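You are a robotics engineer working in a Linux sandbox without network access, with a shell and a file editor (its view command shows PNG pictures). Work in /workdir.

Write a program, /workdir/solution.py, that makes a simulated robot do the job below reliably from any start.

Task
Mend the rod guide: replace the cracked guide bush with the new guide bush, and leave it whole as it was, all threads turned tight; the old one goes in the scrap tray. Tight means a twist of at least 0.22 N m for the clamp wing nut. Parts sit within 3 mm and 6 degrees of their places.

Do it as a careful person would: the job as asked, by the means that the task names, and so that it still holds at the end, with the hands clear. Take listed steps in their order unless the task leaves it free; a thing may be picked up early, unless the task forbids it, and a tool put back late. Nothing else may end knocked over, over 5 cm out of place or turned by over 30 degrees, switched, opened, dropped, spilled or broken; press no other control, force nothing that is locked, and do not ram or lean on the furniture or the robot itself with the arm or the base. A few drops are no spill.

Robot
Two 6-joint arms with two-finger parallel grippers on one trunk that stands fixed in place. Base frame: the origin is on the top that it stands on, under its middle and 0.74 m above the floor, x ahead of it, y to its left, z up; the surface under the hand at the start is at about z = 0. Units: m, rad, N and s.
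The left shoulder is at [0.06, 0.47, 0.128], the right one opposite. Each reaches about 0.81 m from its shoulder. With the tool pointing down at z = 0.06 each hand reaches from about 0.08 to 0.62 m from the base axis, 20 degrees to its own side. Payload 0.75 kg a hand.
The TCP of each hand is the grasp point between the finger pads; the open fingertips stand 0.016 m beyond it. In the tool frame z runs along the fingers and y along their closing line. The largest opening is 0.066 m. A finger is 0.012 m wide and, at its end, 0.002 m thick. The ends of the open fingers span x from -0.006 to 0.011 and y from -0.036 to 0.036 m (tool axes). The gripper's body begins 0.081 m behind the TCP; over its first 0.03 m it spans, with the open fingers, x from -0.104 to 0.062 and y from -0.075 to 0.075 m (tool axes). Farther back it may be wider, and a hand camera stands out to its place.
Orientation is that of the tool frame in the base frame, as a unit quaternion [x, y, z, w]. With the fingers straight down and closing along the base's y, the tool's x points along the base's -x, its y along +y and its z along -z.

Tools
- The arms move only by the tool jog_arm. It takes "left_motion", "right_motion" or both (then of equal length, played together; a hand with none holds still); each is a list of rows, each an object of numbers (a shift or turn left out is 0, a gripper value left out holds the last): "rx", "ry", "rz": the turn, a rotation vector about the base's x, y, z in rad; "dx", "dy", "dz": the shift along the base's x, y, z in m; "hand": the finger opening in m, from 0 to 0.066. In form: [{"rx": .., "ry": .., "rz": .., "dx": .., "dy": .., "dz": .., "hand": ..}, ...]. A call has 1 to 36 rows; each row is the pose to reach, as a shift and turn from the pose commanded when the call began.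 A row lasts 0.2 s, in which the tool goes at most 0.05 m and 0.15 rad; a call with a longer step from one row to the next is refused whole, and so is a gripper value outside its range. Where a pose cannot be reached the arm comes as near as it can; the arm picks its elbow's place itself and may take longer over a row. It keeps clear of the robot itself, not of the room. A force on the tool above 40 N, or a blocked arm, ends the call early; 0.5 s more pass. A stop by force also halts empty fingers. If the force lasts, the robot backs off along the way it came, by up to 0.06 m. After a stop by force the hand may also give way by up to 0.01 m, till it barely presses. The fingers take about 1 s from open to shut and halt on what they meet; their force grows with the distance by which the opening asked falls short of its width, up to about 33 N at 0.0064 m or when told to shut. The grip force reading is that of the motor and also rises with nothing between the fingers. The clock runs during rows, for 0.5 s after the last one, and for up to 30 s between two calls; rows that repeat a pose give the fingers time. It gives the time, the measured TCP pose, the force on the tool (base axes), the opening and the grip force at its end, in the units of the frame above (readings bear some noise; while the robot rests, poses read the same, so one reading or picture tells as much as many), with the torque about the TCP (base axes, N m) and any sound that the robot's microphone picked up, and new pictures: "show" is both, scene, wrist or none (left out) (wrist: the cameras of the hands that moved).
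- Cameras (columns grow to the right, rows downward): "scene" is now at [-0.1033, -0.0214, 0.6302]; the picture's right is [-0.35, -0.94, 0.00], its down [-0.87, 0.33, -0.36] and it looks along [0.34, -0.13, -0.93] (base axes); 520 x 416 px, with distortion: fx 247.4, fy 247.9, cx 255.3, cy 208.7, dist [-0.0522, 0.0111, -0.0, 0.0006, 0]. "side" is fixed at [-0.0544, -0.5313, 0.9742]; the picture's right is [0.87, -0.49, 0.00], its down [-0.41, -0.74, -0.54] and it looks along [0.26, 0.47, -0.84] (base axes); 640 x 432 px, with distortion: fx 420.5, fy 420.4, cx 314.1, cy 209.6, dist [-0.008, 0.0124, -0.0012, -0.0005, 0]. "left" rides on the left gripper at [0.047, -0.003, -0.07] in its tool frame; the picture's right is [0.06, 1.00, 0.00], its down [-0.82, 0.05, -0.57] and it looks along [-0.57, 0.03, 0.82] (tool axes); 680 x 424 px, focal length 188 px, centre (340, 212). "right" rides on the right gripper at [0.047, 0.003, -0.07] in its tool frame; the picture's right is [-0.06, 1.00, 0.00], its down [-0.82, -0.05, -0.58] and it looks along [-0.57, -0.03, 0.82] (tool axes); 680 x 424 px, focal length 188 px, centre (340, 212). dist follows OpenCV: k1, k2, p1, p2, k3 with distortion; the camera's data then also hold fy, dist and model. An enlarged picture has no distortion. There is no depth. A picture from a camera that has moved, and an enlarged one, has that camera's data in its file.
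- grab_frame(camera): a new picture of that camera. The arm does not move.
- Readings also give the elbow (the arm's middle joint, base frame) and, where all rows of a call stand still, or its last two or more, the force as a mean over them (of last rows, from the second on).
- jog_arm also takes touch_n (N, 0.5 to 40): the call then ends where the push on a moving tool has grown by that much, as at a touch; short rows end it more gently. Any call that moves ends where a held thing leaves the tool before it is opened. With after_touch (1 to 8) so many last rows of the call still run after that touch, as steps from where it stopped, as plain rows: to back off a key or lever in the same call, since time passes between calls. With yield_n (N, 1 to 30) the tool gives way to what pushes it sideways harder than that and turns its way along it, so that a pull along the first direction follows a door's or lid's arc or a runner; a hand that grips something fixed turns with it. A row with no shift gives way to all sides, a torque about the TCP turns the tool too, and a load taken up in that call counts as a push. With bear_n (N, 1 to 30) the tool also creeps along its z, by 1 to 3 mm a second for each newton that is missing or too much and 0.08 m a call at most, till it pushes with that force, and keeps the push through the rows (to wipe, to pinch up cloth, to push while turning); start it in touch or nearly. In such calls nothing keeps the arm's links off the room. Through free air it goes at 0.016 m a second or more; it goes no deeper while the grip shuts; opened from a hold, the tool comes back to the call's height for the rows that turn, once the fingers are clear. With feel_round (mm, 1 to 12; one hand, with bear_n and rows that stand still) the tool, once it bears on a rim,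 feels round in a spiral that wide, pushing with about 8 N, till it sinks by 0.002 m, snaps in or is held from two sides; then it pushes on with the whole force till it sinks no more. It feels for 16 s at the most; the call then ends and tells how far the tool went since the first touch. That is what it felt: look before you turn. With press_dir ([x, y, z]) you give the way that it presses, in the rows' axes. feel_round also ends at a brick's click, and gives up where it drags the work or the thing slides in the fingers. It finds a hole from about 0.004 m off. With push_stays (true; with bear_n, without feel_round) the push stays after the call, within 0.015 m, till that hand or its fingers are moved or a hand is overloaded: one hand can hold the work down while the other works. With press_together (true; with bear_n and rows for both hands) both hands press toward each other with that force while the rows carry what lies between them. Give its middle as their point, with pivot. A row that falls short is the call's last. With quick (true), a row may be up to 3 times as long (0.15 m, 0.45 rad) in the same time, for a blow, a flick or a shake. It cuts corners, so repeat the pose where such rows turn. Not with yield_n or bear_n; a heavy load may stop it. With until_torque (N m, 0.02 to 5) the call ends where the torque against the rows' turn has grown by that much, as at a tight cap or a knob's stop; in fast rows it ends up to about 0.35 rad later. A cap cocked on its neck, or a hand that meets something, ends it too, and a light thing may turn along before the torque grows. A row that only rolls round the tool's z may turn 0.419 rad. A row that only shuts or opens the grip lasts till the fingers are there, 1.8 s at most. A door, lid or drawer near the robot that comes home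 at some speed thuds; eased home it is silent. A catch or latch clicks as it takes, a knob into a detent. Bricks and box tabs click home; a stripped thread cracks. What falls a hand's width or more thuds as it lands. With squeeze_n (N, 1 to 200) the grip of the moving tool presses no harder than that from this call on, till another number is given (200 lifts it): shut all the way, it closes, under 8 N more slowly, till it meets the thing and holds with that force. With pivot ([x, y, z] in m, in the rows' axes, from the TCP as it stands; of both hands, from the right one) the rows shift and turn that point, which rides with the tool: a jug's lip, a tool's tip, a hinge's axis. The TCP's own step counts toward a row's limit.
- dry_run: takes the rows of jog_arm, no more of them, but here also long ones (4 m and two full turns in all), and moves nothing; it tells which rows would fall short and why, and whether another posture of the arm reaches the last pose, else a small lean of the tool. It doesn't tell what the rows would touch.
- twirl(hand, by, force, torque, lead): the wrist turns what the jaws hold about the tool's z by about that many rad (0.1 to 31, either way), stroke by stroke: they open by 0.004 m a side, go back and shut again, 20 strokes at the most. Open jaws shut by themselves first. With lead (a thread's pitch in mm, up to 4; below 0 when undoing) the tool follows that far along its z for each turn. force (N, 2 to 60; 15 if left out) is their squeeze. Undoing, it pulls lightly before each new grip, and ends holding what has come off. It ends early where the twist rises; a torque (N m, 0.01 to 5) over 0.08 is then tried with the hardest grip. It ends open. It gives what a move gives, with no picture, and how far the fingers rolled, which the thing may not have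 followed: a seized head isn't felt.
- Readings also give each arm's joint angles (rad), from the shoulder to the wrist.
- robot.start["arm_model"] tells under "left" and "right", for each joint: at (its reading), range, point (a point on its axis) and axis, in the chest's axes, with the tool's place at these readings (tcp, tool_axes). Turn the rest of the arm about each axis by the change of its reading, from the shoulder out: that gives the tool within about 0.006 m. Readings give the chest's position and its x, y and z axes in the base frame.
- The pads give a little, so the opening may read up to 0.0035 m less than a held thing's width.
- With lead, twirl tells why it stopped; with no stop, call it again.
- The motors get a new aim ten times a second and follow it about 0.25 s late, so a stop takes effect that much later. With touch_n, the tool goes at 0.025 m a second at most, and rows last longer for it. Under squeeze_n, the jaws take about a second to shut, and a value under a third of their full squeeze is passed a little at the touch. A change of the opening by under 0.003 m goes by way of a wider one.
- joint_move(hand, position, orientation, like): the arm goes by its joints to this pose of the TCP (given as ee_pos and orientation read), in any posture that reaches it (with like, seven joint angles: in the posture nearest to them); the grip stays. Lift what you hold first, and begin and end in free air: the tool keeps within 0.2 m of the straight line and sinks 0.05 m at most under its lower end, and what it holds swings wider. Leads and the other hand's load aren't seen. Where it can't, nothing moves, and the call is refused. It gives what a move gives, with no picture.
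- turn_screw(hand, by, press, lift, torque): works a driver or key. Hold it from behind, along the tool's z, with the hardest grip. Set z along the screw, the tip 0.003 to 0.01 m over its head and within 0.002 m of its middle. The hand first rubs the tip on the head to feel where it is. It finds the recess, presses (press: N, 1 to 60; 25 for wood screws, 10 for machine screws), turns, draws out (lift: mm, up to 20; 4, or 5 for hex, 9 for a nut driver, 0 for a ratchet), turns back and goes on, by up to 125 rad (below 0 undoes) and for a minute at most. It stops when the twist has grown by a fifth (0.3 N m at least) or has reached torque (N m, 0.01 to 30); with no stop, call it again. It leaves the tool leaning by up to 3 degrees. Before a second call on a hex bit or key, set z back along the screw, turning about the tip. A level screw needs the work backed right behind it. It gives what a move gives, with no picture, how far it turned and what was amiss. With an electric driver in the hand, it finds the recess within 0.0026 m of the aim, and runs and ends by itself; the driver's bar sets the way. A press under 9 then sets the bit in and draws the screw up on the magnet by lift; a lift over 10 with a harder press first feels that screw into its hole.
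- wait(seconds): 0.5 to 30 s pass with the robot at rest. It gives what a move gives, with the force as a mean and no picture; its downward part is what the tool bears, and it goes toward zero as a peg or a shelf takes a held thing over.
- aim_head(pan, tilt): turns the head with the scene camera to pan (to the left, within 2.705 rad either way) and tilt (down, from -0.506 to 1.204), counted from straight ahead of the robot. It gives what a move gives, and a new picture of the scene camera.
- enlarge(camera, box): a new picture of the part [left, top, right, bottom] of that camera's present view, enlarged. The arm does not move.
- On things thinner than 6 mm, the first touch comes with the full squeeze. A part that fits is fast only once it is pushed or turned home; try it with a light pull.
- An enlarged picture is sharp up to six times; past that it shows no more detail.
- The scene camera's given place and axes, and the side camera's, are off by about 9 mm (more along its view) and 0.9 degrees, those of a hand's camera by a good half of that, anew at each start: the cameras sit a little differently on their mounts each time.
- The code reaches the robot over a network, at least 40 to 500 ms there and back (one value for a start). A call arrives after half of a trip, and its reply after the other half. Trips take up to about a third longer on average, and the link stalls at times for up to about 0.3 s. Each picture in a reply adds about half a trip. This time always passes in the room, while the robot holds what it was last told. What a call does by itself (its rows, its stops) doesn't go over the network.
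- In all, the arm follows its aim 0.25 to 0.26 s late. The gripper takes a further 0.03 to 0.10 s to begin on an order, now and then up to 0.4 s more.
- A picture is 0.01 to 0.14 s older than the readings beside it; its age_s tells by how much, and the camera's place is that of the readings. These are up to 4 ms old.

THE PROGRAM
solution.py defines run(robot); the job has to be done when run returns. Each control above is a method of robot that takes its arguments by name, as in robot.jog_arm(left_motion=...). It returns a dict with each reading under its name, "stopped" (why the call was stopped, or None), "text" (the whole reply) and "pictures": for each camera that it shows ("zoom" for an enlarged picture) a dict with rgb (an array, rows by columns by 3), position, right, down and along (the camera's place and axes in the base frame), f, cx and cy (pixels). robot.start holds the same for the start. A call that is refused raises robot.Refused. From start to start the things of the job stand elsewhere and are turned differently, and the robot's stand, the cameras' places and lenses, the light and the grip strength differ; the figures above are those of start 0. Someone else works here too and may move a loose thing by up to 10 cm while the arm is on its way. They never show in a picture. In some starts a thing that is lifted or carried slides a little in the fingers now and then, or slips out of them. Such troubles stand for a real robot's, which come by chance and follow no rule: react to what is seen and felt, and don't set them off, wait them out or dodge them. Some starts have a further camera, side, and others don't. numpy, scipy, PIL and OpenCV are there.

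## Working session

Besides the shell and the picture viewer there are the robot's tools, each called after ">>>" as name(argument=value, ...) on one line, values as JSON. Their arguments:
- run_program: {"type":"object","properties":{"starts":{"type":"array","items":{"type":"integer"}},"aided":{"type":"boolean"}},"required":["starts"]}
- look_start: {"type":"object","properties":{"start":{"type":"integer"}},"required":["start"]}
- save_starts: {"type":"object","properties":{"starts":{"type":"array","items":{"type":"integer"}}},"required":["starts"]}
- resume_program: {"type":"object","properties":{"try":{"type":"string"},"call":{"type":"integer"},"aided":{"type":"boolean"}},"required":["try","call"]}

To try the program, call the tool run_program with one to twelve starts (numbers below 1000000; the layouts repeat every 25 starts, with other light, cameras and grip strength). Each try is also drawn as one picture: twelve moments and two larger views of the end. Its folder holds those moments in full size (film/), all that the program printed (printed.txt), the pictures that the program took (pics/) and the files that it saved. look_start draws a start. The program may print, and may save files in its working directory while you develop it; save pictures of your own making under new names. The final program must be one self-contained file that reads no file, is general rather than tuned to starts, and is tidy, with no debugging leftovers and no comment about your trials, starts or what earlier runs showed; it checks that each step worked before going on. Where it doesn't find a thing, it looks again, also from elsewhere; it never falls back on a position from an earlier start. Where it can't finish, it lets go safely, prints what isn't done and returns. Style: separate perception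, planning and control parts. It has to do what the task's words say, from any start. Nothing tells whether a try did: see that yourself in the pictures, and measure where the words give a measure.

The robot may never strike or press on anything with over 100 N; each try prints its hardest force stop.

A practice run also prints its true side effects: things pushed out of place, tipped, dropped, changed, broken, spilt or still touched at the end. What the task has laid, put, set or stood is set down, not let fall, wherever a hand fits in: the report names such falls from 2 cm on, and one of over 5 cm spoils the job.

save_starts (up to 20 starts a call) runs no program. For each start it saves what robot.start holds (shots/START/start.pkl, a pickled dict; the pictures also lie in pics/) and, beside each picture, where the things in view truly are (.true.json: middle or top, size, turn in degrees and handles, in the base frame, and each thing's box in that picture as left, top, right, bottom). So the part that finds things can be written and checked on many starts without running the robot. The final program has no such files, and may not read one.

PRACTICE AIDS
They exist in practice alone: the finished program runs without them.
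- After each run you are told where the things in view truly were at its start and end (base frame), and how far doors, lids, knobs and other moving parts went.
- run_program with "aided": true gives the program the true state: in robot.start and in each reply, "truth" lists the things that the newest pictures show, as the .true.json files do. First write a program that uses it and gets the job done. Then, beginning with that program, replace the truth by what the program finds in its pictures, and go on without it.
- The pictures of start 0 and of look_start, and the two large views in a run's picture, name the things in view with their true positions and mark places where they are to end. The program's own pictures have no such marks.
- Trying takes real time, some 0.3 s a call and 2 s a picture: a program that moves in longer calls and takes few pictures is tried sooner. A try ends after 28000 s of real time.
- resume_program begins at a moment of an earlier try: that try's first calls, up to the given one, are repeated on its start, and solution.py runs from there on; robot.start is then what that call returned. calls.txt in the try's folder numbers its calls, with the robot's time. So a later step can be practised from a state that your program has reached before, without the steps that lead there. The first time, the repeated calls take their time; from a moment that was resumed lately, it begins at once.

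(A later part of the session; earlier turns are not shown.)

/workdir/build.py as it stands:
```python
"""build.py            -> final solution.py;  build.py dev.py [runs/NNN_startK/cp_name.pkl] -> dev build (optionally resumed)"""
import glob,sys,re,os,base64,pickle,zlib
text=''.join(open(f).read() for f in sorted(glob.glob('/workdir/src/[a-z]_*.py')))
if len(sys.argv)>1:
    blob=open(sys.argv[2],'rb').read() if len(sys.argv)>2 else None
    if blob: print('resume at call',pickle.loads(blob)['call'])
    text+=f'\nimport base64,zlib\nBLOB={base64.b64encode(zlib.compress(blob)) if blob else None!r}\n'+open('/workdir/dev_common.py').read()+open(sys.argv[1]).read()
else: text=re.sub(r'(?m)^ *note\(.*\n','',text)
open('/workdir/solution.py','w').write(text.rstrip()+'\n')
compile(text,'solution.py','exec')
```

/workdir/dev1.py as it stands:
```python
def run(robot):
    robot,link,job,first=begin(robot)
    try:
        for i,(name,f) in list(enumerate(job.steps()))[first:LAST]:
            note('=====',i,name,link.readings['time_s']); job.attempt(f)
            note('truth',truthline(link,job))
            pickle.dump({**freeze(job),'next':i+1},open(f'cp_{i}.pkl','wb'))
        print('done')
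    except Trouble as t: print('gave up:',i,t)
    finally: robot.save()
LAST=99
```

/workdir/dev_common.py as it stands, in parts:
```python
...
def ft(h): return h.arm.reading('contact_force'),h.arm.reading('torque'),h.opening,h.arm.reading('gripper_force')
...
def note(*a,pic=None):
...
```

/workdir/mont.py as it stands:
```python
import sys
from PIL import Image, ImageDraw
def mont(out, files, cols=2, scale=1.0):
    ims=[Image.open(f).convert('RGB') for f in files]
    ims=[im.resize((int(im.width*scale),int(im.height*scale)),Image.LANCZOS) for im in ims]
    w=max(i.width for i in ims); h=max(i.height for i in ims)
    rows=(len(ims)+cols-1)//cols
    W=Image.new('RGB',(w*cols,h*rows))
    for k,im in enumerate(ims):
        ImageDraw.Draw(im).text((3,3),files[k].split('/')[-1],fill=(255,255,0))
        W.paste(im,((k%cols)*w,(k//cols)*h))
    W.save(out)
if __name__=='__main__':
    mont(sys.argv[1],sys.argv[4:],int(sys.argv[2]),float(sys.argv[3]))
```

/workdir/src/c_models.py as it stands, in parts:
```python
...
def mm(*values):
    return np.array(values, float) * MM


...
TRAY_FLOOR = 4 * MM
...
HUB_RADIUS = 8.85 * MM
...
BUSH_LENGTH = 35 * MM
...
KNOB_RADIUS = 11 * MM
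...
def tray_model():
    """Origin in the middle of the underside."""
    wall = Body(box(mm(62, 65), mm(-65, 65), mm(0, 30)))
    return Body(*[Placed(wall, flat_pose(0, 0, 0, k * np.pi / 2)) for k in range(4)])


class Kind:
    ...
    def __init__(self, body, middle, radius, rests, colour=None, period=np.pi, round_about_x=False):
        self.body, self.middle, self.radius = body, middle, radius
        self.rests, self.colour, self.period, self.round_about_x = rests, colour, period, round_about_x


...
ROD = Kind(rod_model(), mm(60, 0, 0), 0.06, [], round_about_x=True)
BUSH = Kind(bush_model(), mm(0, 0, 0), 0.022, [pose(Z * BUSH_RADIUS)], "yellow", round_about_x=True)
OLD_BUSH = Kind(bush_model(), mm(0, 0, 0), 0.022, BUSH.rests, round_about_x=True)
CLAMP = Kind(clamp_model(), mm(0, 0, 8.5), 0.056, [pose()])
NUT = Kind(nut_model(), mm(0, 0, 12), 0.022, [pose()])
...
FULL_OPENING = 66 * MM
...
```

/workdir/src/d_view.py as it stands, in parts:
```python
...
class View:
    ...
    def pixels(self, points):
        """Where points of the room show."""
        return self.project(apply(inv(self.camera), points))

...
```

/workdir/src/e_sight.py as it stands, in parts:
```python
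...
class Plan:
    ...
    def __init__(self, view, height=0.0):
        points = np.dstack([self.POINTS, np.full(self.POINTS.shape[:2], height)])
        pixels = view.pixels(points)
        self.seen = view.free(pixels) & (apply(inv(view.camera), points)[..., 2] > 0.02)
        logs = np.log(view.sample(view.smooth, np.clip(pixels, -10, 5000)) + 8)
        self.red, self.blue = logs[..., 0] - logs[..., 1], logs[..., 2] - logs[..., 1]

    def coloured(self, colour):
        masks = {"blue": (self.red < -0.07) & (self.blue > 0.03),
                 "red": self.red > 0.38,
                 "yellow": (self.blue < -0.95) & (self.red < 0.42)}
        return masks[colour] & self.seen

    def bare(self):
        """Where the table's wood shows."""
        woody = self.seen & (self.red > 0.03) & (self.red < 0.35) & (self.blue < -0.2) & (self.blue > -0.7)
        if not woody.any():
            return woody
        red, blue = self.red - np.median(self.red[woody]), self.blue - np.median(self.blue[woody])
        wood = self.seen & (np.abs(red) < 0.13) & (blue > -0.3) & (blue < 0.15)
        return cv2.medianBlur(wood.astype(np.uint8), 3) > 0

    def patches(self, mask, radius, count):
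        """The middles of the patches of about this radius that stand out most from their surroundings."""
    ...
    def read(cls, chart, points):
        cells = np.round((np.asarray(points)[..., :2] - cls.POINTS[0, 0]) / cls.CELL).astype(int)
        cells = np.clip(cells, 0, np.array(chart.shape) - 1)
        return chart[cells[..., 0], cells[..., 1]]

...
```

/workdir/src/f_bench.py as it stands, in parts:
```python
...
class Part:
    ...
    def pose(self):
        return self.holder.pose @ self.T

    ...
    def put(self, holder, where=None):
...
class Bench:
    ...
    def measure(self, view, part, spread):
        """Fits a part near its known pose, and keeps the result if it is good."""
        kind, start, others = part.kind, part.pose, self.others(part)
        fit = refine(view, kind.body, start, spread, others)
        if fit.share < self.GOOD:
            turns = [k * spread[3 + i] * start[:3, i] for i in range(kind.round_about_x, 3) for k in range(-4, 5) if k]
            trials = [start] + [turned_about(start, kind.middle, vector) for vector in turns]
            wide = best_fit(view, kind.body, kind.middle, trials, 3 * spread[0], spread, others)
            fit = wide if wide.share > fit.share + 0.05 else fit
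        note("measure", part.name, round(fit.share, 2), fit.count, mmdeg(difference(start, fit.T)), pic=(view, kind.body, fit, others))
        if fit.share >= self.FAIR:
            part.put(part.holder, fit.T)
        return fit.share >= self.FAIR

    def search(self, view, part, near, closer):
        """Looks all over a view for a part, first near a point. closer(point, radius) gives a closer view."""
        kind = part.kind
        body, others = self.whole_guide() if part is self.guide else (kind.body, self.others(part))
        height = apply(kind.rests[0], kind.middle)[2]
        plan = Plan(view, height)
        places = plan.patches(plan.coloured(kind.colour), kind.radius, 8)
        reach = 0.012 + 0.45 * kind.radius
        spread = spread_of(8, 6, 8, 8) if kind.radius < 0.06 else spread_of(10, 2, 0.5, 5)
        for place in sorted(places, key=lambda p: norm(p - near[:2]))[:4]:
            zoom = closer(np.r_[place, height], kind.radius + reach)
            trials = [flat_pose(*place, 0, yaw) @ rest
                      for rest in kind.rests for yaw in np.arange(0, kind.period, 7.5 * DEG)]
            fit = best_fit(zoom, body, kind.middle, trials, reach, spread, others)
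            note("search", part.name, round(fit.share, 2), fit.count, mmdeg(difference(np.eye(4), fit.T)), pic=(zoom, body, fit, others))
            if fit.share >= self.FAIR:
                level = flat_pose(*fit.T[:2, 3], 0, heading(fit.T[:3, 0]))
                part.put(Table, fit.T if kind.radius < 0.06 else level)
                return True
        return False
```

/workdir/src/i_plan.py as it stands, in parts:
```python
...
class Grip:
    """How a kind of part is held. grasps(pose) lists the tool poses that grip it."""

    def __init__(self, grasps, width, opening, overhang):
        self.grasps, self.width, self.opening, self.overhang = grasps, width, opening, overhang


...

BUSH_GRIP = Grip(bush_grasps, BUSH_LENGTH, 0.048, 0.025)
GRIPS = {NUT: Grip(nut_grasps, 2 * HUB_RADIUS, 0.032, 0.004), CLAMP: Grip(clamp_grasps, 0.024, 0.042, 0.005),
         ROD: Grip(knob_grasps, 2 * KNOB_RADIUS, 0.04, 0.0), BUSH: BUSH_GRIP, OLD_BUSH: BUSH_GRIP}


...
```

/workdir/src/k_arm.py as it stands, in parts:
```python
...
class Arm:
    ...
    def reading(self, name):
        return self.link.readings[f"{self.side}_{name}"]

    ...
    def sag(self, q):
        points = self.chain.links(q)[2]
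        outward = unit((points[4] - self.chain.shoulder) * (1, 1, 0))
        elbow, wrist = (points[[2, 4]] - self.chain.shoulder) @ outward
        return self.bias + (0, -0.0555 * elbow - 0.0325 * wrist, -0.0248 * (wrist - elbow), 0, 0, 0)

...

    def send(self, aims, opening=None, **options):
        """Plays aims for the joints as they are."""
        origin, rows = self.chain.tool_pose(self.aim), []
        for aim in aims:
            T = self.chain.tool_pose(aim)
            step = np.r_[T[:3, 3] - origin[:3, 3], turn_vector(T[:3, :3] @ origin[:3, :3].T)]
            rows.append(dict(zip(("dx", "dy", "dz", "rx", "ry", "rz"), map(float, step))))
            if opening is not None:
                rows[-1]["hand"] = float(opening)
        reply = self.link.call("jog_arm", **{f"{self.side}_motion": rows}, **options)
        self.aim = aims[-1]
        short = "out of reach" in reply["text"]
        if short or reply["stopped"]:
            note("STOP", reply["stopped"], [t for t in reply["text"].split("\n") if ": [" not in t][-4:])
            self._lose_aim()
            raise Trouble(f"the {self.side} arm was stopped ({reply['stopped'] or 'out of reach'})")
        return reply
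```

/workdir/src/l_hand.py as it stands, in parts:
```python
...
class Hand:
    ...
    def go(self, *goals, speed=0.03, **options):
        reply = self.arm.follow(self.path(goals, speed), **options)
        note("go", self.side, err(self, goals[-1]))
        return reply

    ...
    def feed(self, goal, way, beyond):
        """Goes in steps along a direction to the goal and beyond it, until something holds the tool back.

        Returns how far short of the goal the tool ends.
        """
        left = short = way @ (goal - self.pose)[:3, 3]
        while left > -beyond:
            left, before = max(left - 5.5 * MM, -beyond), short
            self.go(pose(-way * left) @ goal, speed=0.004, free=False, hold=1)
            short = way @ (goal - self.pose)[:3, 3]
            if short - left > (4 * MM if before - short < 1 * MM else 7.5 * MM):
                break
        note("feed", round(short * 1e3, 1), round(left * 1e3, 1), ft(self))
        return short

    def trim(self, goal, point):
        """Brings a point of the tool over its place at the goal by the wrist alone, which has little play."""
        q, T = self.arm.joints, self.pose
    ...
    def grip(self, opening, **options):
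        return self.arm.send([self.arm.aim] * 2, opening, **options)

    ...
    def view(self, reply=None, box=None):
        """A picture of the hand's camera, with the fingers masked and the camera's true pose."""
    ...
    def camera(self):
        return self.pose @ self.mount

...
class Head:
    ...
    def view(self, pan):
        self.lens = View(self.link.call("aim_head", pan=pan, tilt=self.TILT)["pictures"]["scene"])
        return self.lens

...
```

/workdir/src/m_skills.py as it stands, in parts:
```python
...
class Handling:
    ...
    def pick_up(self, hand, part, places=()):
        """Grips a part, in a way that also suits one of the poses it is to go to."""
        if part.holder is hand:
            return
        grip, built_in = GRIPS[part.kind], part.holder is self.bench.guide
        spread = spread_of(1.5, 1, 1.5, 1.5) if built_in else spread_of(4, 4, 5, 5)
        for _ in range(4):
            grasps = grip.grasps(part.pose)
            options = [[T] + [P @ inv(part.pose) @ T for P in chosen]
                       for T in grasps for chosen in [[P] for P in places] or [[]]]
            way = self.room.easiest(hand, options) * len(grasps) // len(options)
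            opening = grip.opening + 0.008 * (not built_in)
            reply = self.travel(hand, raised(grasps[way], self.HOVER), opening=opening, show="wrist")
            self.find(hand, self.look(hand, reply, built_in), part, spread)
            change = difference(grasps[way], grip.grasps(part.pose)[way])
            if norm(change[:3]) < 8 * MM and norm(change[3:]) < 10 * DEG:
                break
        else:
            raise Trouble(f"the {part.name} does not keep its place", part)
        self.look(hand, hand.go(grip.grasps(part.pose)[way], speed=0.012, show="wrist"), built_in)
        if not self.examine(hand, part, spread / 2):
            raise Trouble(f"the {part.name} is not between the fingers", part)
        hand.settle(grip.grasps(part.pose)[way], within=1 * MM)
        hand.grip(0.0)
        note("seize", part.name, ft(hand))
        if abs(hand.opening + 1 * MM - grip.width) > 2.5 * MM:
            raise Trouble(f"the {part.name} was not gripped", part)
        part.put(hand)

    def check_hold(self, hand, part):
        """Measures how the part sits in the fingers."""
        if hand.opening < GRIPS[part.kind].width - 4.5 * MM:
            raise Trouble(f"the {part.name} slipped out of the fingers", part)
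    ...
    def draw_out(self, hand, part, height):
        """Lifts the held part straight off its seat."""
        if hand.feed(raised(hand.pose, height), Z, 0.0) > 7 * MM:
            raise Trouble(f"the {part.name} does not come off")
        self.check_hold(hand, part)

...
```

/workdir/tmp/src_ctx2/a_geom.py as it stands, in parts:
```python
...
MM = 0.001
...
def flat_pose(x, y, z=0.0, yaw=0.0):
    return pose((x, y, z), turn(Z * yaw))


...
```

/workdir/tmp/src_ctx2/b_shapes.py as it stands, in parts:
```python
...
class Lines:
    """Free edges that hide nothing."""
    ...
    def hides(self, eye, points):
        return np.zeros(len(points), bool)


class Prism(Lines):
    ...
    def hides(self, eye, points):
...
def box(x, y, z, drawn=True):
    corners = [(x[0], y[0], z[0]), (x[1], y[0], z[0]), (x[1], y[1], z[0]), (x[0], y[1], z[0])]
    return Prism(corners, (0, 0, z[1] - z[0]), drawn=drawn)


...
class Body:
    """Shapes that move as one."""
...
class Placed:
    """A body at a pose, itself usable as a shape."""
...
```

```bash
cd /workdir; python3 - <<'E'
import re
def sub(f,a,b):
    s=open(f).read(); assert s.count(a)==1,(f,a,s.count(a)); open(f,'w').write(s.replace(a,b))
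sub('src/c_models.py','''    wall = Body(box(mm(62, 65), mm(-65, 65), mm(0, 30)))
    return Body(*[Placed(wall, flat_pose(0, 0, 0, k * np.pi / 2)) for k in range(4)])
''','''    edges = [(mm(r, -r, z), mm(r, r, z)) for r, z in ((65.5, 0), (65.5, 29.5), (61.5, TRAY_FLOOR / MM))]
    wall = Body(box(mm(61.5, 65.5), mm(-65.5, 65.5), mm(0, 29.5), drawn=False), Lines(edges))
    return Body(*[Placed(wall, flat_pose(0, 0, 0, k * np.pi / 2)) for k in range(4)])
''')
sub('src/l_hand.py','''        left = short = way @ (goal - self.pose)[:3, 3]
        while left > -beyond:
            left, before = max(left - 5.5 * MM, -beyond), short
            self.go(pose(-way * left) @ goal, speed=0.004, free=False, hold=1)
            short = way @ (goal - self.pose)[:3, 3]
            if short - left > (4 * MM if before - short < 1 * MM else 7.5 * MM):
                break
        note("feed", round(short * 1e3, 1), round(left * 1e3, 1), ft(self))
        return short
''','''        short = way @ (goal - self.pose)[:3, 3]
        for left in np.linspace(short, -beyond, 1 + int(np.ceil(max(short + beyond, MM) / (5.6 * MM))))[1:]:
            self.go(pose(-way * left) @ goal, speed=0.004, free=False, hold=1)
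            short = way @ (goal - self.pose)[:3, 3]
            lag, push = short - left, -way @ self.arm.reading("contact_force")
            note("  fed", round(lag * 1e3, 1), round(push, 1))
            if lag > 9 * MM or push > 9 or lag > 3.5 * MM and push > 3.5:
                self.arm.relax()
                break
        note("feed", round(short * 1e3, 1), round(left * 1e3, 1), ft(self))
        return short
''')
sub('src/k_arm.py','''    def send(self, aims''','''    def relax(self):
        """Aims at where the joints are, so that the tool stops pressing."""
        q = self.joints
        self.send([(self.aim + q + self.sag(q)) / 2, q + self.sag(q)])

    def send(self, aims''')
sub('src/k_arm.py','rows[-1]["hand"] = float(opening)','rows[-1]["hand"] = float(min(opening, FULL_OPENING))')
sub('src/f_bench.py','''        places = plan.patches(plan.coloured(kind.colour), kind.radius, 8)
''','''        places = plan.patches(plan.coloured(kind.colour) & ~plan.covered(others), kind.radius, 8)
''')
sub('src/f_bench.py','''            if fit.share >= self.FAIR:
                level''','''            if fit.share >= self.FAIR and fit.count >= 60:
                level''')
sub('src/e_sight.py','''        pixels = view.pixels(points)
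        self.seen''','''        pixels = view.pixels(points)
        self.eye, self.points = view.camera[:3, 3], points
        self.seen''')
sub('src/e_sight.py','''    def bare(self):''','''    def covered(self, body):
        """The cells that a body hides, and those next to them."""
        coarse = self.points[::2, ::2]
        hidden = body.hides(self.eye, coarse.reshape(-1, 3)).reshape(coarse.shape[:2])
        hidden = cv2.resize(hidden.astype(np.uint8), self.seen.shape[::-1], interpolation=cv2.INTER_NEAREST)
        return cv2.dilate(hidden, np.ones((5, 5), np.uint8)) > 0

    def bare(self):''')
# draw-out folded into pick_up
sub('src/i_plan.py','''    def __init__(self, grasps, width, opening, overhang):
        self.grasps, self.width, self.opening, self.overhang = grasps, width, opening, overhang
''','''    def __init__(self, grasps, width, opening, overhang, lift):
        self.grasps, self.width, self.opening, self.overhang, self.lift = grasps, width, opening, overhang, lift
''')
sub('src/i_plan.py','''BUSH_GRIP = Grip(bush_grasps, BUSH_LENGTH, 0.048, 0.025)
GRIPS = {NUT: Grip(nut_grasps, 2 * HUB_RADIUS, 0.032, 0.004), CLAMP: Grip(clamp_grasps, 0.024, 0.042, 0.005),
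         ROD: Grip(knob_grasps, 2 * KNOB_RADIUS, 0.04, 0.0), BUSH: BUSH_GRIP, OLD_BUSH: BUSH_GRIP}
''','''GRIPS = {NUT: Grip(nut_grasps, 2 * HUB_RADIUS, 0.032, 0.004, 0.011),
         CLAMP: Grip(clamp_grasps, 0.024, 0.042, 0.005, 0.044),
         ROD: Grip(knob_grasps, 2 * KNOB_RADIUS, 0.04, 0.0, 0.0),
         BUSH: Grip(bush_grasps, BUSH_LENGTH, 0.048, 0.025, 0.022)}
GRIPS[OLD_BUSH] = GRIPS[BUSH]
''')
sub('src/m_skills.py','''        part.put(hand)

    def check_hold''','''        part.put(hand)
        if grip.lift:
            self.draw_out(hand, part, grip.lift if built_in else 0.011)

    def check_hold''')
s=open('src/n_job.py').read()
s=re.sub(r'(?m)^ *self\.draw_out\(.*\n','',s); open('src/n_job.py','w').write(s)
sub('dev1.py',"    except Trouble as t: print('gave up:',i,t)","    except Trouble as t: print('gave up:',i,t); note('GAVE UP',t)")
E
python3 build.py dev1.py
```

```text
(no output)
```

>>> run_program(starts=[25,26,27,28,29,30], aided=true)

```text
start 25: the program ran to its end; ended at 622 s after 305 calls; force stops 0; side effects: none; picture: runs/016_start25/film.png
truly, at the start (base frame, m): rod guide middle [0.198, -0.034, 0.038], turned -55.0 degrees; new guide bush middle [0.216, 0.152, 0.027], turned 9.0 degrees; shift rod middle [0.208, -0.048, 0.042], turned -55.0 degrees; bush clamp middle [0.176, -0.001, 0.051], turned -55.0 degrees; clamp wing nut middle [0.141, -0.026, 0.071], turned -55.0 degrees; clamp wing nut middle [0.21, 0.023, 0.071], turned -55.0 degrees; cracked guide bush middle [0.176, -0.001, 0.042], turned -55.0 degrees; scrap tray top [0.11, -0.29, 0.004], turned -127.0 degrees; blue work t-shirt middle [0.404, 0.557, 0.048], its own corners (two of the hem, then the upper outer ends) [[0.42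, 0.581, 0.071], [0.314, 0.531, 0.005], [0.39, 0.574, 0.005], [0.468, 0.439, 0.005]], the middle of its top edge [0.419, 0.511, 0.01], 13% lying open; wash basket middle [0.398, 0.55, 0.02], turned -90.0 degrees; folded work t-shirt middle [0.387, -0.594, 0.029], turned -89.0 degrees; folded work t-shirt middle [0.404, -0.589, 0.009], turned -91.0 degrees; rod guide leaflet middle [0.492, -0.126, 0.133], turned -77.0 degrees; scrap tray middle [0.11, -0.29, 0.015], turned -127.0 degrees; first cream parts board middle [0.131, 0.247, 0.013], turned -91.0 degrees
truly, at the end (base frame, m): rod guide middle [0.198, -0.034, 0.038], turned -55.0 degrees; new guide bush middle [0.216, 0.152, 0.027], turned 9.0 degrees; shift rod middle [0.25, -0.109, 0.04], turned -55.0 degrees; bush clamp middle [0.057, -0.151, 0.009], turned 0.0 degrees; clamp wing nut middle [0.113, -0.122, 0.012], turned 91.0 degrees; clamp wing nut middle [0.145, -0.173, 0.012], turned -120.0 degrees; cracked guide bush middle [0.11, -0.287, 0.021], turned -37.0 degrees; scrap tray top [0.11, -0.29, 0.004], turned -127.0 degrees; first cream parts board middle [0.131, 0.247, 0.013], turned -91.0 degrees; scrap tray middle [0.11, -0.29, 0.015], turned -127.0 degrees; folded work t-shirt middle [0.387, -0.594, 0.029], turned -89.0 degrees; folded work t-shirt middle [0.404, -0.589, 0.009], turned -91.0 degrees; rod guide leaflet middle [0.492, -0.126, 0.133], turned -77.0 degrees; wash basket middle [0.398, 0.55, 0.02], turned -90.0 degrees
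gave up: 6 the new bush is not between the fingers

start 26: the program ran to its end; ended at 1086 s after 473 calls; force stops 0; side effects: none; picture: runs/016_start26/film.png
truly, at the start (base frame, m): rod guide middle [0.155, -0.042, 0.038], turned -71.0 degrees; new guide bush middle [0.195, 0.177, 0.027], turned -17.0 degrees; shift rod middle [0.161, -0.057, 0.042], turned -71.0 degrees; bush clamp middle [0.142, -0.004, 0.051], turned -71.0 degrees; clamp wing nut middle [0.102, -0.018, 0.071], turned -71.0 degrees; clamp wing nut middle [0.181, 0.01, 0.071], turned -71.0 degrees; cracked guide bush middle [0.142, -0.004, 0.042], turned -71.0 degrees; scrap tray top [0.232, -0.299, 0.004], turned -55.0 degrees; blue work t-shirt middle [0.404, 0.557, 0.048], its own corners (two of the hem, then the upper outer ends) [[0.42, 0.581, 0.071], [0.314, 0.531, 0.005], [0.39, 0.574, 0.005], [0.468, 0.44, 0.005]], the middle of its top edge [0.419, 0.512, 0.01], 13% lying open; wash basket middle [0.398, 0.55, 0.02], turned -90.0 degrees; folded work t-shirt middle [0.387, -0.594, 0.029], turned -89.0 degrees; folded work t-shirt middle [0.404, -0.589, 0.009], turned -91.0 degrees; scrap tray middle [0.232, -0.299, 0.015], turned -55.0 degrees; first cream parts board middle [0.195, 0.224, 0.013], turned -96.0 degrees; rod guide leaflet middle [0.515, -0.11, 0.133], turned -87.0 degrees
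truly, at the end (base frame, m): rod guide middle [0.155, -0.042, 0.038], turned -71.0 degrees; new guide bush middle [0.142, -0.004, 0.042], turned 110.0 degrees; shift rod middle [0.161, -0.058, 0.042], turned -70.0 degrees; bush clamp middle [0.142, -0.004, 0.051], turned -70.0 degrees; clamp wing nut middle [0.102, -0.018, 0.071], turned 23.0 degrees; clamp wing nut middle [0.181, 0.01, 0.071], turned 36.0 degrees; cracked guide bush middle [0.238, -0.298, 0.021], turned -55.0 degrees; scrap tray top [0.232, -0.299, 0.004], turned -55.0 degrees; scrap tray middle [0.232, -0.299, 0.015], turned -55.0 degrees; first cream parts board middle [0.195, 0.224, 0.013], turned -96.0 degrees; blue work t-shirt middle [0.404, 0.557, 0.048], its own corners (two of the hem, then the upper outer ends) [[0.42, 0.581, 0.071], [0.314, 0.531, 0.005], [0.39, 0.574, 0.005], [0.468, 0.44, 0.005]], the middle of its top edge [0.419, 0.512, 0.01], 13% lying open; wash basket middle [0.398, 0.55, 0.02], turned -90.0 degrees; folded work t-shirt middle [0.387, -0.594, 0.029], turned -89.0 degrees; folded work t-shirt middle [0.404, -0.589, 0.009], turned -91.0 degrees; rod guide leaflet middle [0.515, -0.11, 0.133], turned -87.0 degrees
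done

start 27: the program ran to its end; ended at 379 s after 151 calls; force stops 0; side effects: none; picture: runs/016_start27/film.png
truly, at the start (base frame, m): rod guide middle [0.219, -0.058, 0.038], turned -132.0 degrees; new guide bush middle [-0.023, 0.135, 0.017], turned -34.0 degrees; shift rod middle [0.207, -0.07, 0.042], turned -132.0 degrees; bush clamp middle [0.246, -0.029, 0.051], turned -132.0 degrees; clamp wing nut middle [0.214, 0.0, 0.071], turned -132.0 degrees; clamp wing nut middle [0.277, -0.057, 0.071], turned -132.0 degrees; cracked guide bush middle [0.246, -0.029, 0.042], turned -132.0 degrees; scrap tray top [0.113, -0.266, 0.004], turned -99.0 degrees; rod guide leaflet middle [0.525, 0.006, 0.133], turned -105.0 degrees; first cream parts board middle [0.18, 0.249, 0.013], turned -93.0 degrees; scrap tray middle [0.113, -0.266, 0.015], turned -99.0 degrees; folded work t-shirt middle [0.387, -0.594, 0.029], turned -89.0 degrees; folded work t-shirt middle [0.404, -0.589, 0.009], turned -91.0 degrees
truly, at the end (base frame, m): rod guide middle [0.219, -0.058, 0.038], turned -132.0 degrees; new guide bush middle [-0.023, 0.135, 0.017], turned -34.0 degrees; shift rod middle [0.207, -0.07, 0.042], turned -132.0 degrees; bush clamp middle [0.246, -0.029, 0.051], turned -132.0 degrees; clamp wing nut middle [0.161, 0.057, 0.012], turned 90.0 degrees; clamp wing nut middle [0.314, -0.109, 0.009], turned 103.0 degrees; cracked guide bush middle [0.246, -0.029, 0.042], turned -132.0 degrees; scrap tray top [0.113, -0.266, 0.004], turned -99.0 degrees; first cream parts board middle [0.18, 0.249, 0.013], turned -93.0 degrees; scrap tray middle [0.113, -0.266, 0.015], turned -99.0 degrees; rod guide leaflet middle [0.525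, 0.006, 0.133], turned -105.0 degrees; blue work t-shirt middle [0.404, 0.557, 0.048], its own corners (two of the hem, then the upper outer ends) [[0.42, 0.581, 0.071], [0.314, 0.531, 0.005], [0.39, 0.574, 0.005], [0.468, 0.439, 0.005]], the middle of its top edge [0.419, 0.511, 0.01], 13% lying open; wash basket middle [0.398, 0.55, 0.02], turned -90.0 degrees
gave up: 2 the wing nut is not where it was

start 28: the program ran to its end; ended at 552 s after 219 calls; force stops 0; side effects: none; picture: runs/016_start28/film.png
truly, at the start (base frame, m): rod guide middle [0.235, -0.029, 0.038], turned -104.0 degrees; new guide bush middle [0.224, 0.143, 0.027], turned 4.0 degrees; shift rod middle [0.231, -0.045, 0.042], turned -104.0 degrees; bush clamp middle [0.244, 0.01, 0.051], turned -104.0 degrees; clamp wing nut middle [0.204, 0.02, 0.071], turned -104.0 degrees; clamp wing nut middle [0.285, 0.0, 0.071], turned -104.0 degrees; cracked guide bush middle [0.244, 0.01, 0.042], turned -104.0 degrees; scrap tray top [0.06, -0.289, 0.004], turned -108.0 degrees; folded work t-shirt middle [0.387, -0.594, 0.029], turned -89.0 degrees; folded work t-shirt middle [0.404, -0.589, 0.009], turned -91.0 degrees; rod guide leaflet middle [0.502, -0.104, 0.133], turned -93.0 degrees; first cream parts board middle [0.226, 0.238, 0.013], turned -81.0 degrees
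truly, at the end (base frame, m): rod guide middle [0.235, -0.029, 0.038], turned -104.0 degrees; new guide bush middle [0.224, 0.143, 0.027], turned 4.0 degrees; shift rod middle [0.213, -0.117, 0.04], turned -103.0 degrees; bush clamp middle [0.316, -0.189, 0.009], turned -60.0 degrees; clamp wing nut middle [0.132, 0.048, 0.012], turned 90.0 degrees; clamp wing nut middle [0.138, -0.167, 0.012], turned 60.0 degrees; cracked guide bush middle [0.061, -0.291, 0.021], turned -19.0 degrees; scrap tray top [0.06, -0.289, 0.004], turned -108.0 degrees; scrap tray middle [0.06, -0.289, 0.015], turned -108.0 degrees; first cream parts board middle [0.226, 0.238, 0.013], turned -81.0 degrees; blue work t-shirt middle [0.404, 0.557, 0.048], its own corners (two of the hem, then the upper outer ends) [[0.42, 0.581, 0.071], [0.314, 0.531, 0.005], [0.39, 0.574, 0.005], [0.468, 0.439, 0.005]], the middle of its top edge [0.419, 0.511, 0.01], 13% lying open; wash basket middle [0.398, 0.55, 0.02], turned -90.0 degrees; folded work t-shirt middle [0.387, -0.594, 0.029], turned -89.0 degrees
gave up: 5 the cracked bush is not where it was

start 29: the program crashed; ended at 976 s after 498 calls; force stops 0; side effects: none; picture: runs/016_start29/film.png
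truly, at the start (base frame, m): rod guide middle [0.196, -0.039, 0.038], turned -63.0 degrees; new guide bush middle [0.121, 0.196, 0.027], turned -158.0 degrees; shift rod middle [0.204, -0.054, 0.042], turned -63.0 degrees; bush clamp middle [0.178, -0.003, 0.051], turned -63.0 degrees; clamp wing nut middle [0.141, -0.023, 0.071], turned -63.0 degrees; clamp wing nut middle [0.215, 0.016, 0.071], turned -63.0 degrees; cracked guide bush middle [0.178, -0.003, 0.042], turned -63.0 degrees; scrap tray top [0.185, -0.285, 0.004], turned -121.0 degrees; blue work t-shirt middle [0.404, 0.557, 0.048], its own corners (two of the hem, then the upper outer ends) [[0.42, 0.581, 0.071], [0.314, 0.531, 0.005], [0.39, 0.574, 0.005], [0.468, 0.44, 0.005]], the middle of its top edge [0.419, 0.512, 0.01], 13% lying open; wash basket middle [0.398, 0.55, 0.02], turned -90.0 degrees; scrap tray middle [0.185, -0.285, 0.015], turned -121.0 degrees; rod guide leaflet middle [0.48, -0.008, 0.133], turned -104.0 degrees; first cream parts board middle [0.089, 0.235, 0.013], turned -94.0 degrees; folded work t-shirt middle [0.387, -0.594, 0.029], turned -89.0 degrees; folded work t-shirt middle [0.404, -0.589, 0.009], turned -91.0 degrees
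truly, at the end (base frame, m): rod guide middle [0.196, -0.039, 0.038], turned -63.0 degrees; new guide bush middle [0.178, -0.003, 0.042], turned 117.0 degrees; shift rod middle [0.204, -0.055, 0.042], turned -63.0 degrees; bush clamp middle [0.178, -0.003, 0.051], turned -63.0 degrees; clamp wing nut middle [0.141, -0.023, 0.071], turned -131.0 degrees; clamp wing nut middle [0.216, 0.016, 0.071], turned -179.0 degrees; cracked guide bush middle [0.191, -0.284, 0.021], turned -31.0 degrees; scrap tray top [0.185, -0.285, 0.004], turned -121.0 degrees; first cream parts board middle [0.089, 0.235, 0.013], turned -94.0 degrees; rod guide leaflet middle [0.48, -0.008, 0.133], turned -104.0 degrees; scrap tray middle [0.185, -0.285, 0.015], turned -121.0 degrees; blue work t-shirt middle [0.404, 0.557, 0.048], its own corners (two of the hem, then the upper outer ends) [[0.42, 0.581, 0.071], [0.314, 0.531, 0.005], [0.39, 0.574, 0.005], [0.468, 0.44, 0.005]], the middle of its top edge [0.419, 0.512, 0.01], 13% lying open; wash basket middle [0.398, 0.55, 0.02], turned -90.0 degrees
Traceback (most recent call last):
  File "solution.py", line 1829, in run
    note('=====',i,name,link.readings['time_s']); job.attempt(f)
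                                                  ~~~~~~~~~~~^^^
  File "solution.py", line 1755, in attempt
    return step()
  File "solution.py", line 1625, in <lambda>
    ("put the second wing nut on", lambda: self.put_nut_on(1)),
                                           ~~~~~~~~~~~~~~~^^^
  File "solution.py", line 1726, in put_nut_on
    self.screw_down(hand, nut, stud)
    ~~~~~~~~~~~~~~~^^^^^^^^^^^^^^^^^
  File "solution.py", line 1587, in screw_down
    self.regrip(hand, nut, stud, low - 0.2, stroke % 3 == 2 or nut.T[2, 3] < CLAMP_TOP + 1.9 * MM)
    ~~~~~~~~~~~^^^^^^^^^^^^^^^^^^^^^^^^^^^^^^^^^^^^^^^^^^^^^^^^^^^^^^^^^^^^^^^^^^^^^^^^^^^^^^^^^^^
  File "solution.py", line 1538, in regrip
    hand.settle(self.on_hub(hand, nut, stud, low), within=1.2 * MM)
    ~~~~~~~~~~~^^^^^^^^^^^^^^^^^^^^^^^^^^^^^^^^^^^^^^^^^^^^^^^^^^^^
  File "solution.py", line 1246, in settle
    self.trim(goal, point)
    ~~~~~~~~~^^^^^^^^^^^^^
  File "solution.py", line 1275, in trim
    self.arm.follow([q + np.r_[0, 0, 0, 0.7 * step]], hold=1)
    ~~~~~~~~~~~~~~~^^^^^^^^^^^^^^^^^^^^^^^^^^^^^^^^^^^^^^^^^^
  File "solution.py", line 1141, in follow
    reply = self.send(aims[first:first + self.MOST_ROWS], opening, show=show if last else "none", **options)
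  File "solution.py", line 1160, in send
    reply = self.link.call("jog_arm", **{f"{self.side}_motion": rows}, **options)
  File "solution.py", line 1052, in call
    reply = getattr(self.robot, name)(**arguments)
  File "solution.py", line 1772, in call
    r=f(**k); s.log.append((name,k,{**r,'pictures':{c:{a:(b if a!='rgb' else None) for a,b in p.items()} for c,p in r.get('pictures',{}).items()}})); return r
Refused: row 1 steps farther than a row can; nothing moved

start 30: the program ran to its end; ended at 1078 s after 451 calls; force stops 0; side effects: none; picture: runs/016_start30/film.png
truly, at the start (base frame, m): rod guide middle [0.301, -0.084, 0.038], turned -88.0 degrees; new guide bush middle [0.23, 0.082, 0.017], turned 34.0 degrees; shift rod middle [0.302, -0.101, 0.042], turned -88.0 degrees; bush clamp middle [0.3, -0.044, 0.051], turned -88.0 degrees; clamp wing nut middle [0.258, -0.046, 0.071], turned -88.0 degrees; clamp wing nut middle [0.342, -0.043, 0.071], turned -88.0 degrees; cracked guide bush middle [0.3, -0.044, 0.042], turned -88.0 degrees; scrap tray top [0.121, -0.147, 0.004], turned -117.0 degrees; rod guide leaflet middle [0.494, -0.028, 0.133], turned -89.0 degrees; scrap tray middle [0.121, -0.147, 0.015], turned -117.0 degrees; first cream parts board middle [0.095, 0.283, 0.013], turned -92.0 degrees; folded work t-shirt middle [0.387, -0.544, 0.029], turned -89.0 degrees; folded work t-shirt middle [0.404, -0.539, 0.009], turned -91.0 degrees
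truly, at the end (base frame, m): rod guide middle [0.301, -0.084, 0.038], turned -88.0 degrees; new guide bush middle [0.3, -0.044, 0.042], turned -88.0 degrees; shift rod middle [0.302, -0.101, 0.042], turned -88.0 degrees; bush clamp middle [0.3, -0.044, 0.051], turned -88.0 degrees; clamp wing nut middle [0.258, -0.046, 0.071], turned 25.0 degrees; clamp wing nut middle [0.342, -0.043, 0.071], turned 4.0 degrees; cracked guide bush middle [0.122, -0.148, 0.021], turned -27.0 degrees; scrap tray top [0.121, -0.147, 0.004], turned -117.0 degrees; first cream parts board middle [0.095, 0.283, 0.013], turned -92.0 degrees; scrap tray middle [0.121, -0.147, 0.015], turned -117.0 degrees; folded work t-shirt middle [0.387, -0.544, 0.029], turned -89.0 degrees; folded work t-shirt middle [0.404, -0.539, 0.009], turned -91.0 degrees; blue work t-shirt middle [0.404, 0.607, 0.048], its own corners (two of the hem, then the upper outer ends) [[0.42, 0.631, 0.071], [0.314, 0.581, 0.005], [0.39, 0.624, 0.005], [0.468, 0.489, 0.005]], the middle of its top edge [0.419, 0.561, 0.01], 13% lying open; wash basket middle [0.398, 0.6, 0.02], turned -90.0 degrees; rod guide leaflet middle [0.494, -0.028, 0.133], turned -89.0 degrees
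done
```

```bash
cd /workdir
cat > tl.sh <<'E'
#!/bin/bash
# tl.sh rundir from to  -> log lines by call number
grep -v -e '  arm ' -e '  fed ' $1/log.txt | awk -v a=${2:-0} -v b=${3:-99999} '$1>=a && $1<=b' | cut -c1-${W:-170}
E
chmod +x tl.sh; for k in 25 26 27 28 29 30; do echo == $k; grep -e TROUBLE -e STOP -e GAVE runs/016_start$k/log.txt | cut -c1-200; done; ./tl.sh runs/016_start25 185 240
```

```text
== 25
191 TROUBLE the cracked bush is not where it was
201 TROUBLE the cracked bush is not between the fingers
209 TROUBLE the cracked bush is not where it was
217 TROUBLE the cracked bush is not where it was
251 TROUBLE the new bush is not where it was
264 TROUBLE the new bush is not between the fingers
277 TROUBLE the new bush is not between the fingers
290 TROUBLE the new bush is not where it was
305 TROUBLE the new bush is not between the fingers
305 GAVE UP the new bush is not between the fingers
== 26
375 TROUBLE a wing nut is not to be seen on its stud
== 27
119 STOP stopped in row 17 (right hand): the held thing left the tool; the commanded pose is now the measured one ['right_width: 0.0', 'right_gripper_force: 24.4', 'heard: thud', 'stopped in row 17 (r
119 TROUBLE the right arm was stopped (stopped in row 17 (right hand): the held thing left the tool; the commanded pose is now the measured one)
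127 TROUBLE the wing nut is not where it was
135 TROUBLE the wing nut is not where it was
143 TROUBLE the wing nut is not where it was
151 TROUBLE the wing nut is not where it was
151 GAVE UP the wing nut is not where it was
== 28
187 TROUBLE the cracked bush is not where it was
195 TROUBLE the cracked bush is not where it was
203 TROUBLE the cracked bush is not where it was
211 TROUBLE the cracked bush is not where it was
219 TROUBLE the cracked bush is not where it was
219 GAVE UP the cracked bush is not where it was
== 29
261 TROUBLE the clamp does not sit on the saddle
== 30
185 go right [0.42 -1.15 -0.23 -0.18 -0.06 0.02]
186 go right [0.17 -0.65 0.96 -0.26 0.14 0.01]
187 go right [2.66 2.78 4.97 0.6 -0.43 0.08]
188 feed -2.3 -7.2 ([1.6, 1.2, -3.0], [-0.03, 0.03, -0.01], 0.035, 32.9)
190 go right [0.19 -0.77 1.9 0.36 -0.05 0.19]
190 sight 0.85 123 [0.31 1.18 -0.65 0.28 -0.06 -0.29]
191 measure cracked bush 0.55 274 [-0.09 -1.13 1.52 -0 -0.01 -0.27]
191 TROUBLE the cracked bush is not where it was
194 go right [1.56 1.06 -1.6 -0.29 0.2 -0.05]
196 search rod guide 0.88 491 [188.44 -26.31 -11.35 -0.76 0.64 -55.11]
197 go right [1.2 -2.09 2.47 0.46 -0.2 -0.26]
197 sight 0.9 214 [0.3 1.48 -1.07 0.36 -0.19 0.22]
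198 go right [0.7 0.19 -1.56 -0.37 0.17 0.14]
198 sight 0.85 139 [-0.07 0.96 -0.56 0.38 -0.04 -0.12]
199 measure cracked bush 0.55 246 [-0.16 -1.03 1.81 0.22 -0.08 -0.17]
200 go right [0.67 1.36 0.58 0.06 -0 0.19]
200 sight 0.74 132 [0.18 0.1 0.19 0.48 -0.19 -0.19]
201 measure cracked bush 0.53 264 [-0.16 0.15 -0.28 0 -0.07 -0.12]
201 TROUBLE the cracked bush is not between the fingers
204 go right [-0.69 -0.16 -0 -0.15 0.2 0.28]
206 search rod guide 0.87 486 [188.27 -26.28 -11.02 -0.74 0.67 -55.13]
207 go right [-0.49 -1.27 3.22 0.25 -0.28 -0.05]
207 sight 0.89 218 [0.6 0.84 -0.87 0.21 -0.05 0.47]
208 go right [-0.69 0.13 -0.79 -0.16 0.12 -0.13]
208 sight 0.87 139 [-0.27 1 -0.42 0.36 -0.04 -0.24]
209 measure cracked bush 0.55 240 [-0.46 -0.2 0.04 0.08 0.16 -0.1]
209 TROUBLE the cracked bush is not where it was
212 go right [0.8 0.45 -0.64 0.07 0.15 0.2]
214 search rod guide 0.88 492 [188.45 -26.31 -11.36 -0.75 0.65 -55.11]
215 go right [2.32 -0.83 3.12 0.34 -0.09 -0.2]
215 sight 0.89 217 [0.8 1.16 -1.05 0.25 -0.14 0.29]
216 go right [-0.78 0.08 -0.95 -0.16 0.13 0.05]
216 sight 0.86 138 [-0.24 0.86 -0.11 0.46 -0.09 -0.18]
217 measure cracked bush 0.53 230 [0.01 0.26 -0.02 -0.01 0.18 -0.1]
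217 TROUBLE the cracked bush is not where it was
220 go right [-0.43 1.23 -1.11 -0.1 0.27 0.22]
222 search rod guide 0.92 515 [188.89 -26.36 -12.09 -0.77 0.59 -55.04]
223 go right [-0.63 -1.05 4.72 0.59 -0.17 -0.06]
223 sight 0.89 218 [0.22 0.55 -0.93 0.3 -0.16 0.33]
224 go right [-0.66 -0.75 -1.59 -0.44 0.13 0.05]
224 sight 0.86 137 [-0.07 0.95 -0.27 0.46 -0.08 -0.26]
225 measure cracked bush 0.58 216 [-0.58 0.75 0.72 0.06 4.09 1.19]
226 go right [0.04 -1.52 -0.72 -0.14 0.04 -0.08]
226 sight 0.8 144 [0.09 -0.18 -0.02 0.43 -0.19 -0.11]
227 measure cracked bush 0.59 270 [1.75 -1.91 -0.09 0.21 -9.4 -2.45]
228 go right [0.28 -0.37 0.66 -0.1 0.2 0.13]
229 seize cracked bush ([2.1, -0.7, -0.6], [0.12, 0.07, 0.08], 0.0351, 32.8)
230 go right [0.06 1.39 1.86 0.63 -0.15 -0.21]
231 go right [-0.32 -0.19 0.84 0.39 -0.06 -0.21]
231 feed -0.8 -0.0 ([-0.1, -6.4, -1.3], [0.1, -0.09, -0.09], 0.0351, 33.1)
232 measure cracked bush 0.65 228 [-0.82 1.22 -0.75 0.04 4.35 0.37]
232 held cracked bush [2.3 -1.12 -25.72 -3.49 3.47 90.26] 35.1
233 go right [-0.61 0.58 1.83 0.41 -0.12 -0.04]
233 sight 0.88 89 [-0.66 0.89 0.58 0.33 0.26 -0.17]
233 measure scrap tray 0.94 201 [-0.07 -0.25 0.1 -0.97 0.4 0.08]
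234 go right [-0.95 0.51 -1.26 -0.2 0.14 -0.23]
234 sight 0.83 117 [-0.26 -0.02 0.38 0.29 0.04 -0.01]
235 measure cracked bush 0.63 283 [0 0.03 -0.02 0.01 0.01 -0.04]
235 held cracked bush [2.27 -1.12 -25.74 -3.5 3.48 90.22] 35.1
236 go right [-0.25 0.31 0.17 -0 0.01 -0.01]
237 go right [-0.07 0.67 2.68 0.35 0.03 0.09]
238 go right [2.02 3.22 6.68 0.93 -0.51 0.57]
239 feed 4.0 -2.7 ([2.5, 3.2, -1.5], [0.09, 0.05, 0.07], 0.035, 32.7)
```

```bash
cd /workdir; ./tl.sh runs/016_start25 240 268 | grep -v ' go '; python3 mont.py tmp/m.png 3 0.8 $(ls runs/016_start25/f191_*.jpg runs/016_start25/f201_*.jpg runs/016_start25/f227_*.jpg runs/016_start25/f264_*.jpg runs/016_start25/f277_*.jpg runs/016_start25/f290_*.jpg runs/016_start28/f187_*.jpg runs/016_start26/f375_*.jpg | head -12)
```

```text
241 sight 0.84 125 [-0.27 1.18 -0.6 0.15 0.18 -0.27]
242 measure cracked bush 0.68 274 [0.12 -2.97 1.15 0 0.97 -0.95]
242 truth [('new guide', -142, 121, 27, 64, 0), ('shift rod', 91, 0, 40, 0, 3), ('bush clam', 15, -183, 9, 55, 0), ('clamp win', 23, -120, 12, 146, 0), ('clamp win', 83, 
242 ===== 6 fit the new bush 510.4
244 sight 0.93 238 [31.6 -8.97 7.56 -0.35 -4.01 1.71]
245 sight 0.94 282 [-1.15 -1.1 0.53 -0.15 -0.29 -0.01]
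246 sight 0.85 187 [-0.31 -0.88 -0.67 -0.27 -0.36 0]
247 measure new bush 0.6 197 [-3.94 -9.59 0.01 -0.1 1.65 0.16]
248 sight 0.89 203 [0.61 -1.23 -0.79 -0.19 -0.25 -0.03]
249 measure new bush 0.54 242 [-0.19 1.83 0.53 0.02 0.11 -0.61]
250 search new bush 0.54 168 [205.28 159.33 25.93 -0.31 1.53 11.47]
251 search new bush 0.51 59 [522.2 -256.92 17.37 0.42 -0.89 44.88]
251 TROUBLE the new bush is not where it was
256 search rod guide 0.95 521 [189.08 -26.44 -12.31 -0.78 0.6 -54.99]
258 search new bush 0.87 124 [207.24 161.07 11.6 3.13 0.66 9.28]
259 sight 0.88 214 [0.11 0.73 -1.13 0.38 -0.22 0.2]
261 sight 0.85 187 [0.3 -1.15 -0.42 -0.27 -0.28 -0.15]
262 measure new bush 0.59 192 [-3.81 -4.15 -1.8 -0.05 1.17 -1.22]
263 sight 0.72 175 [-0.16 -0.03 0.89 -0.23 -0.19 -0.13]
264 measure new bush 0.48 200 [-0.77 0.33 3.14 0.03 0.88 -1.52]
264 TROUBLE the new bush is not between the fingers
```

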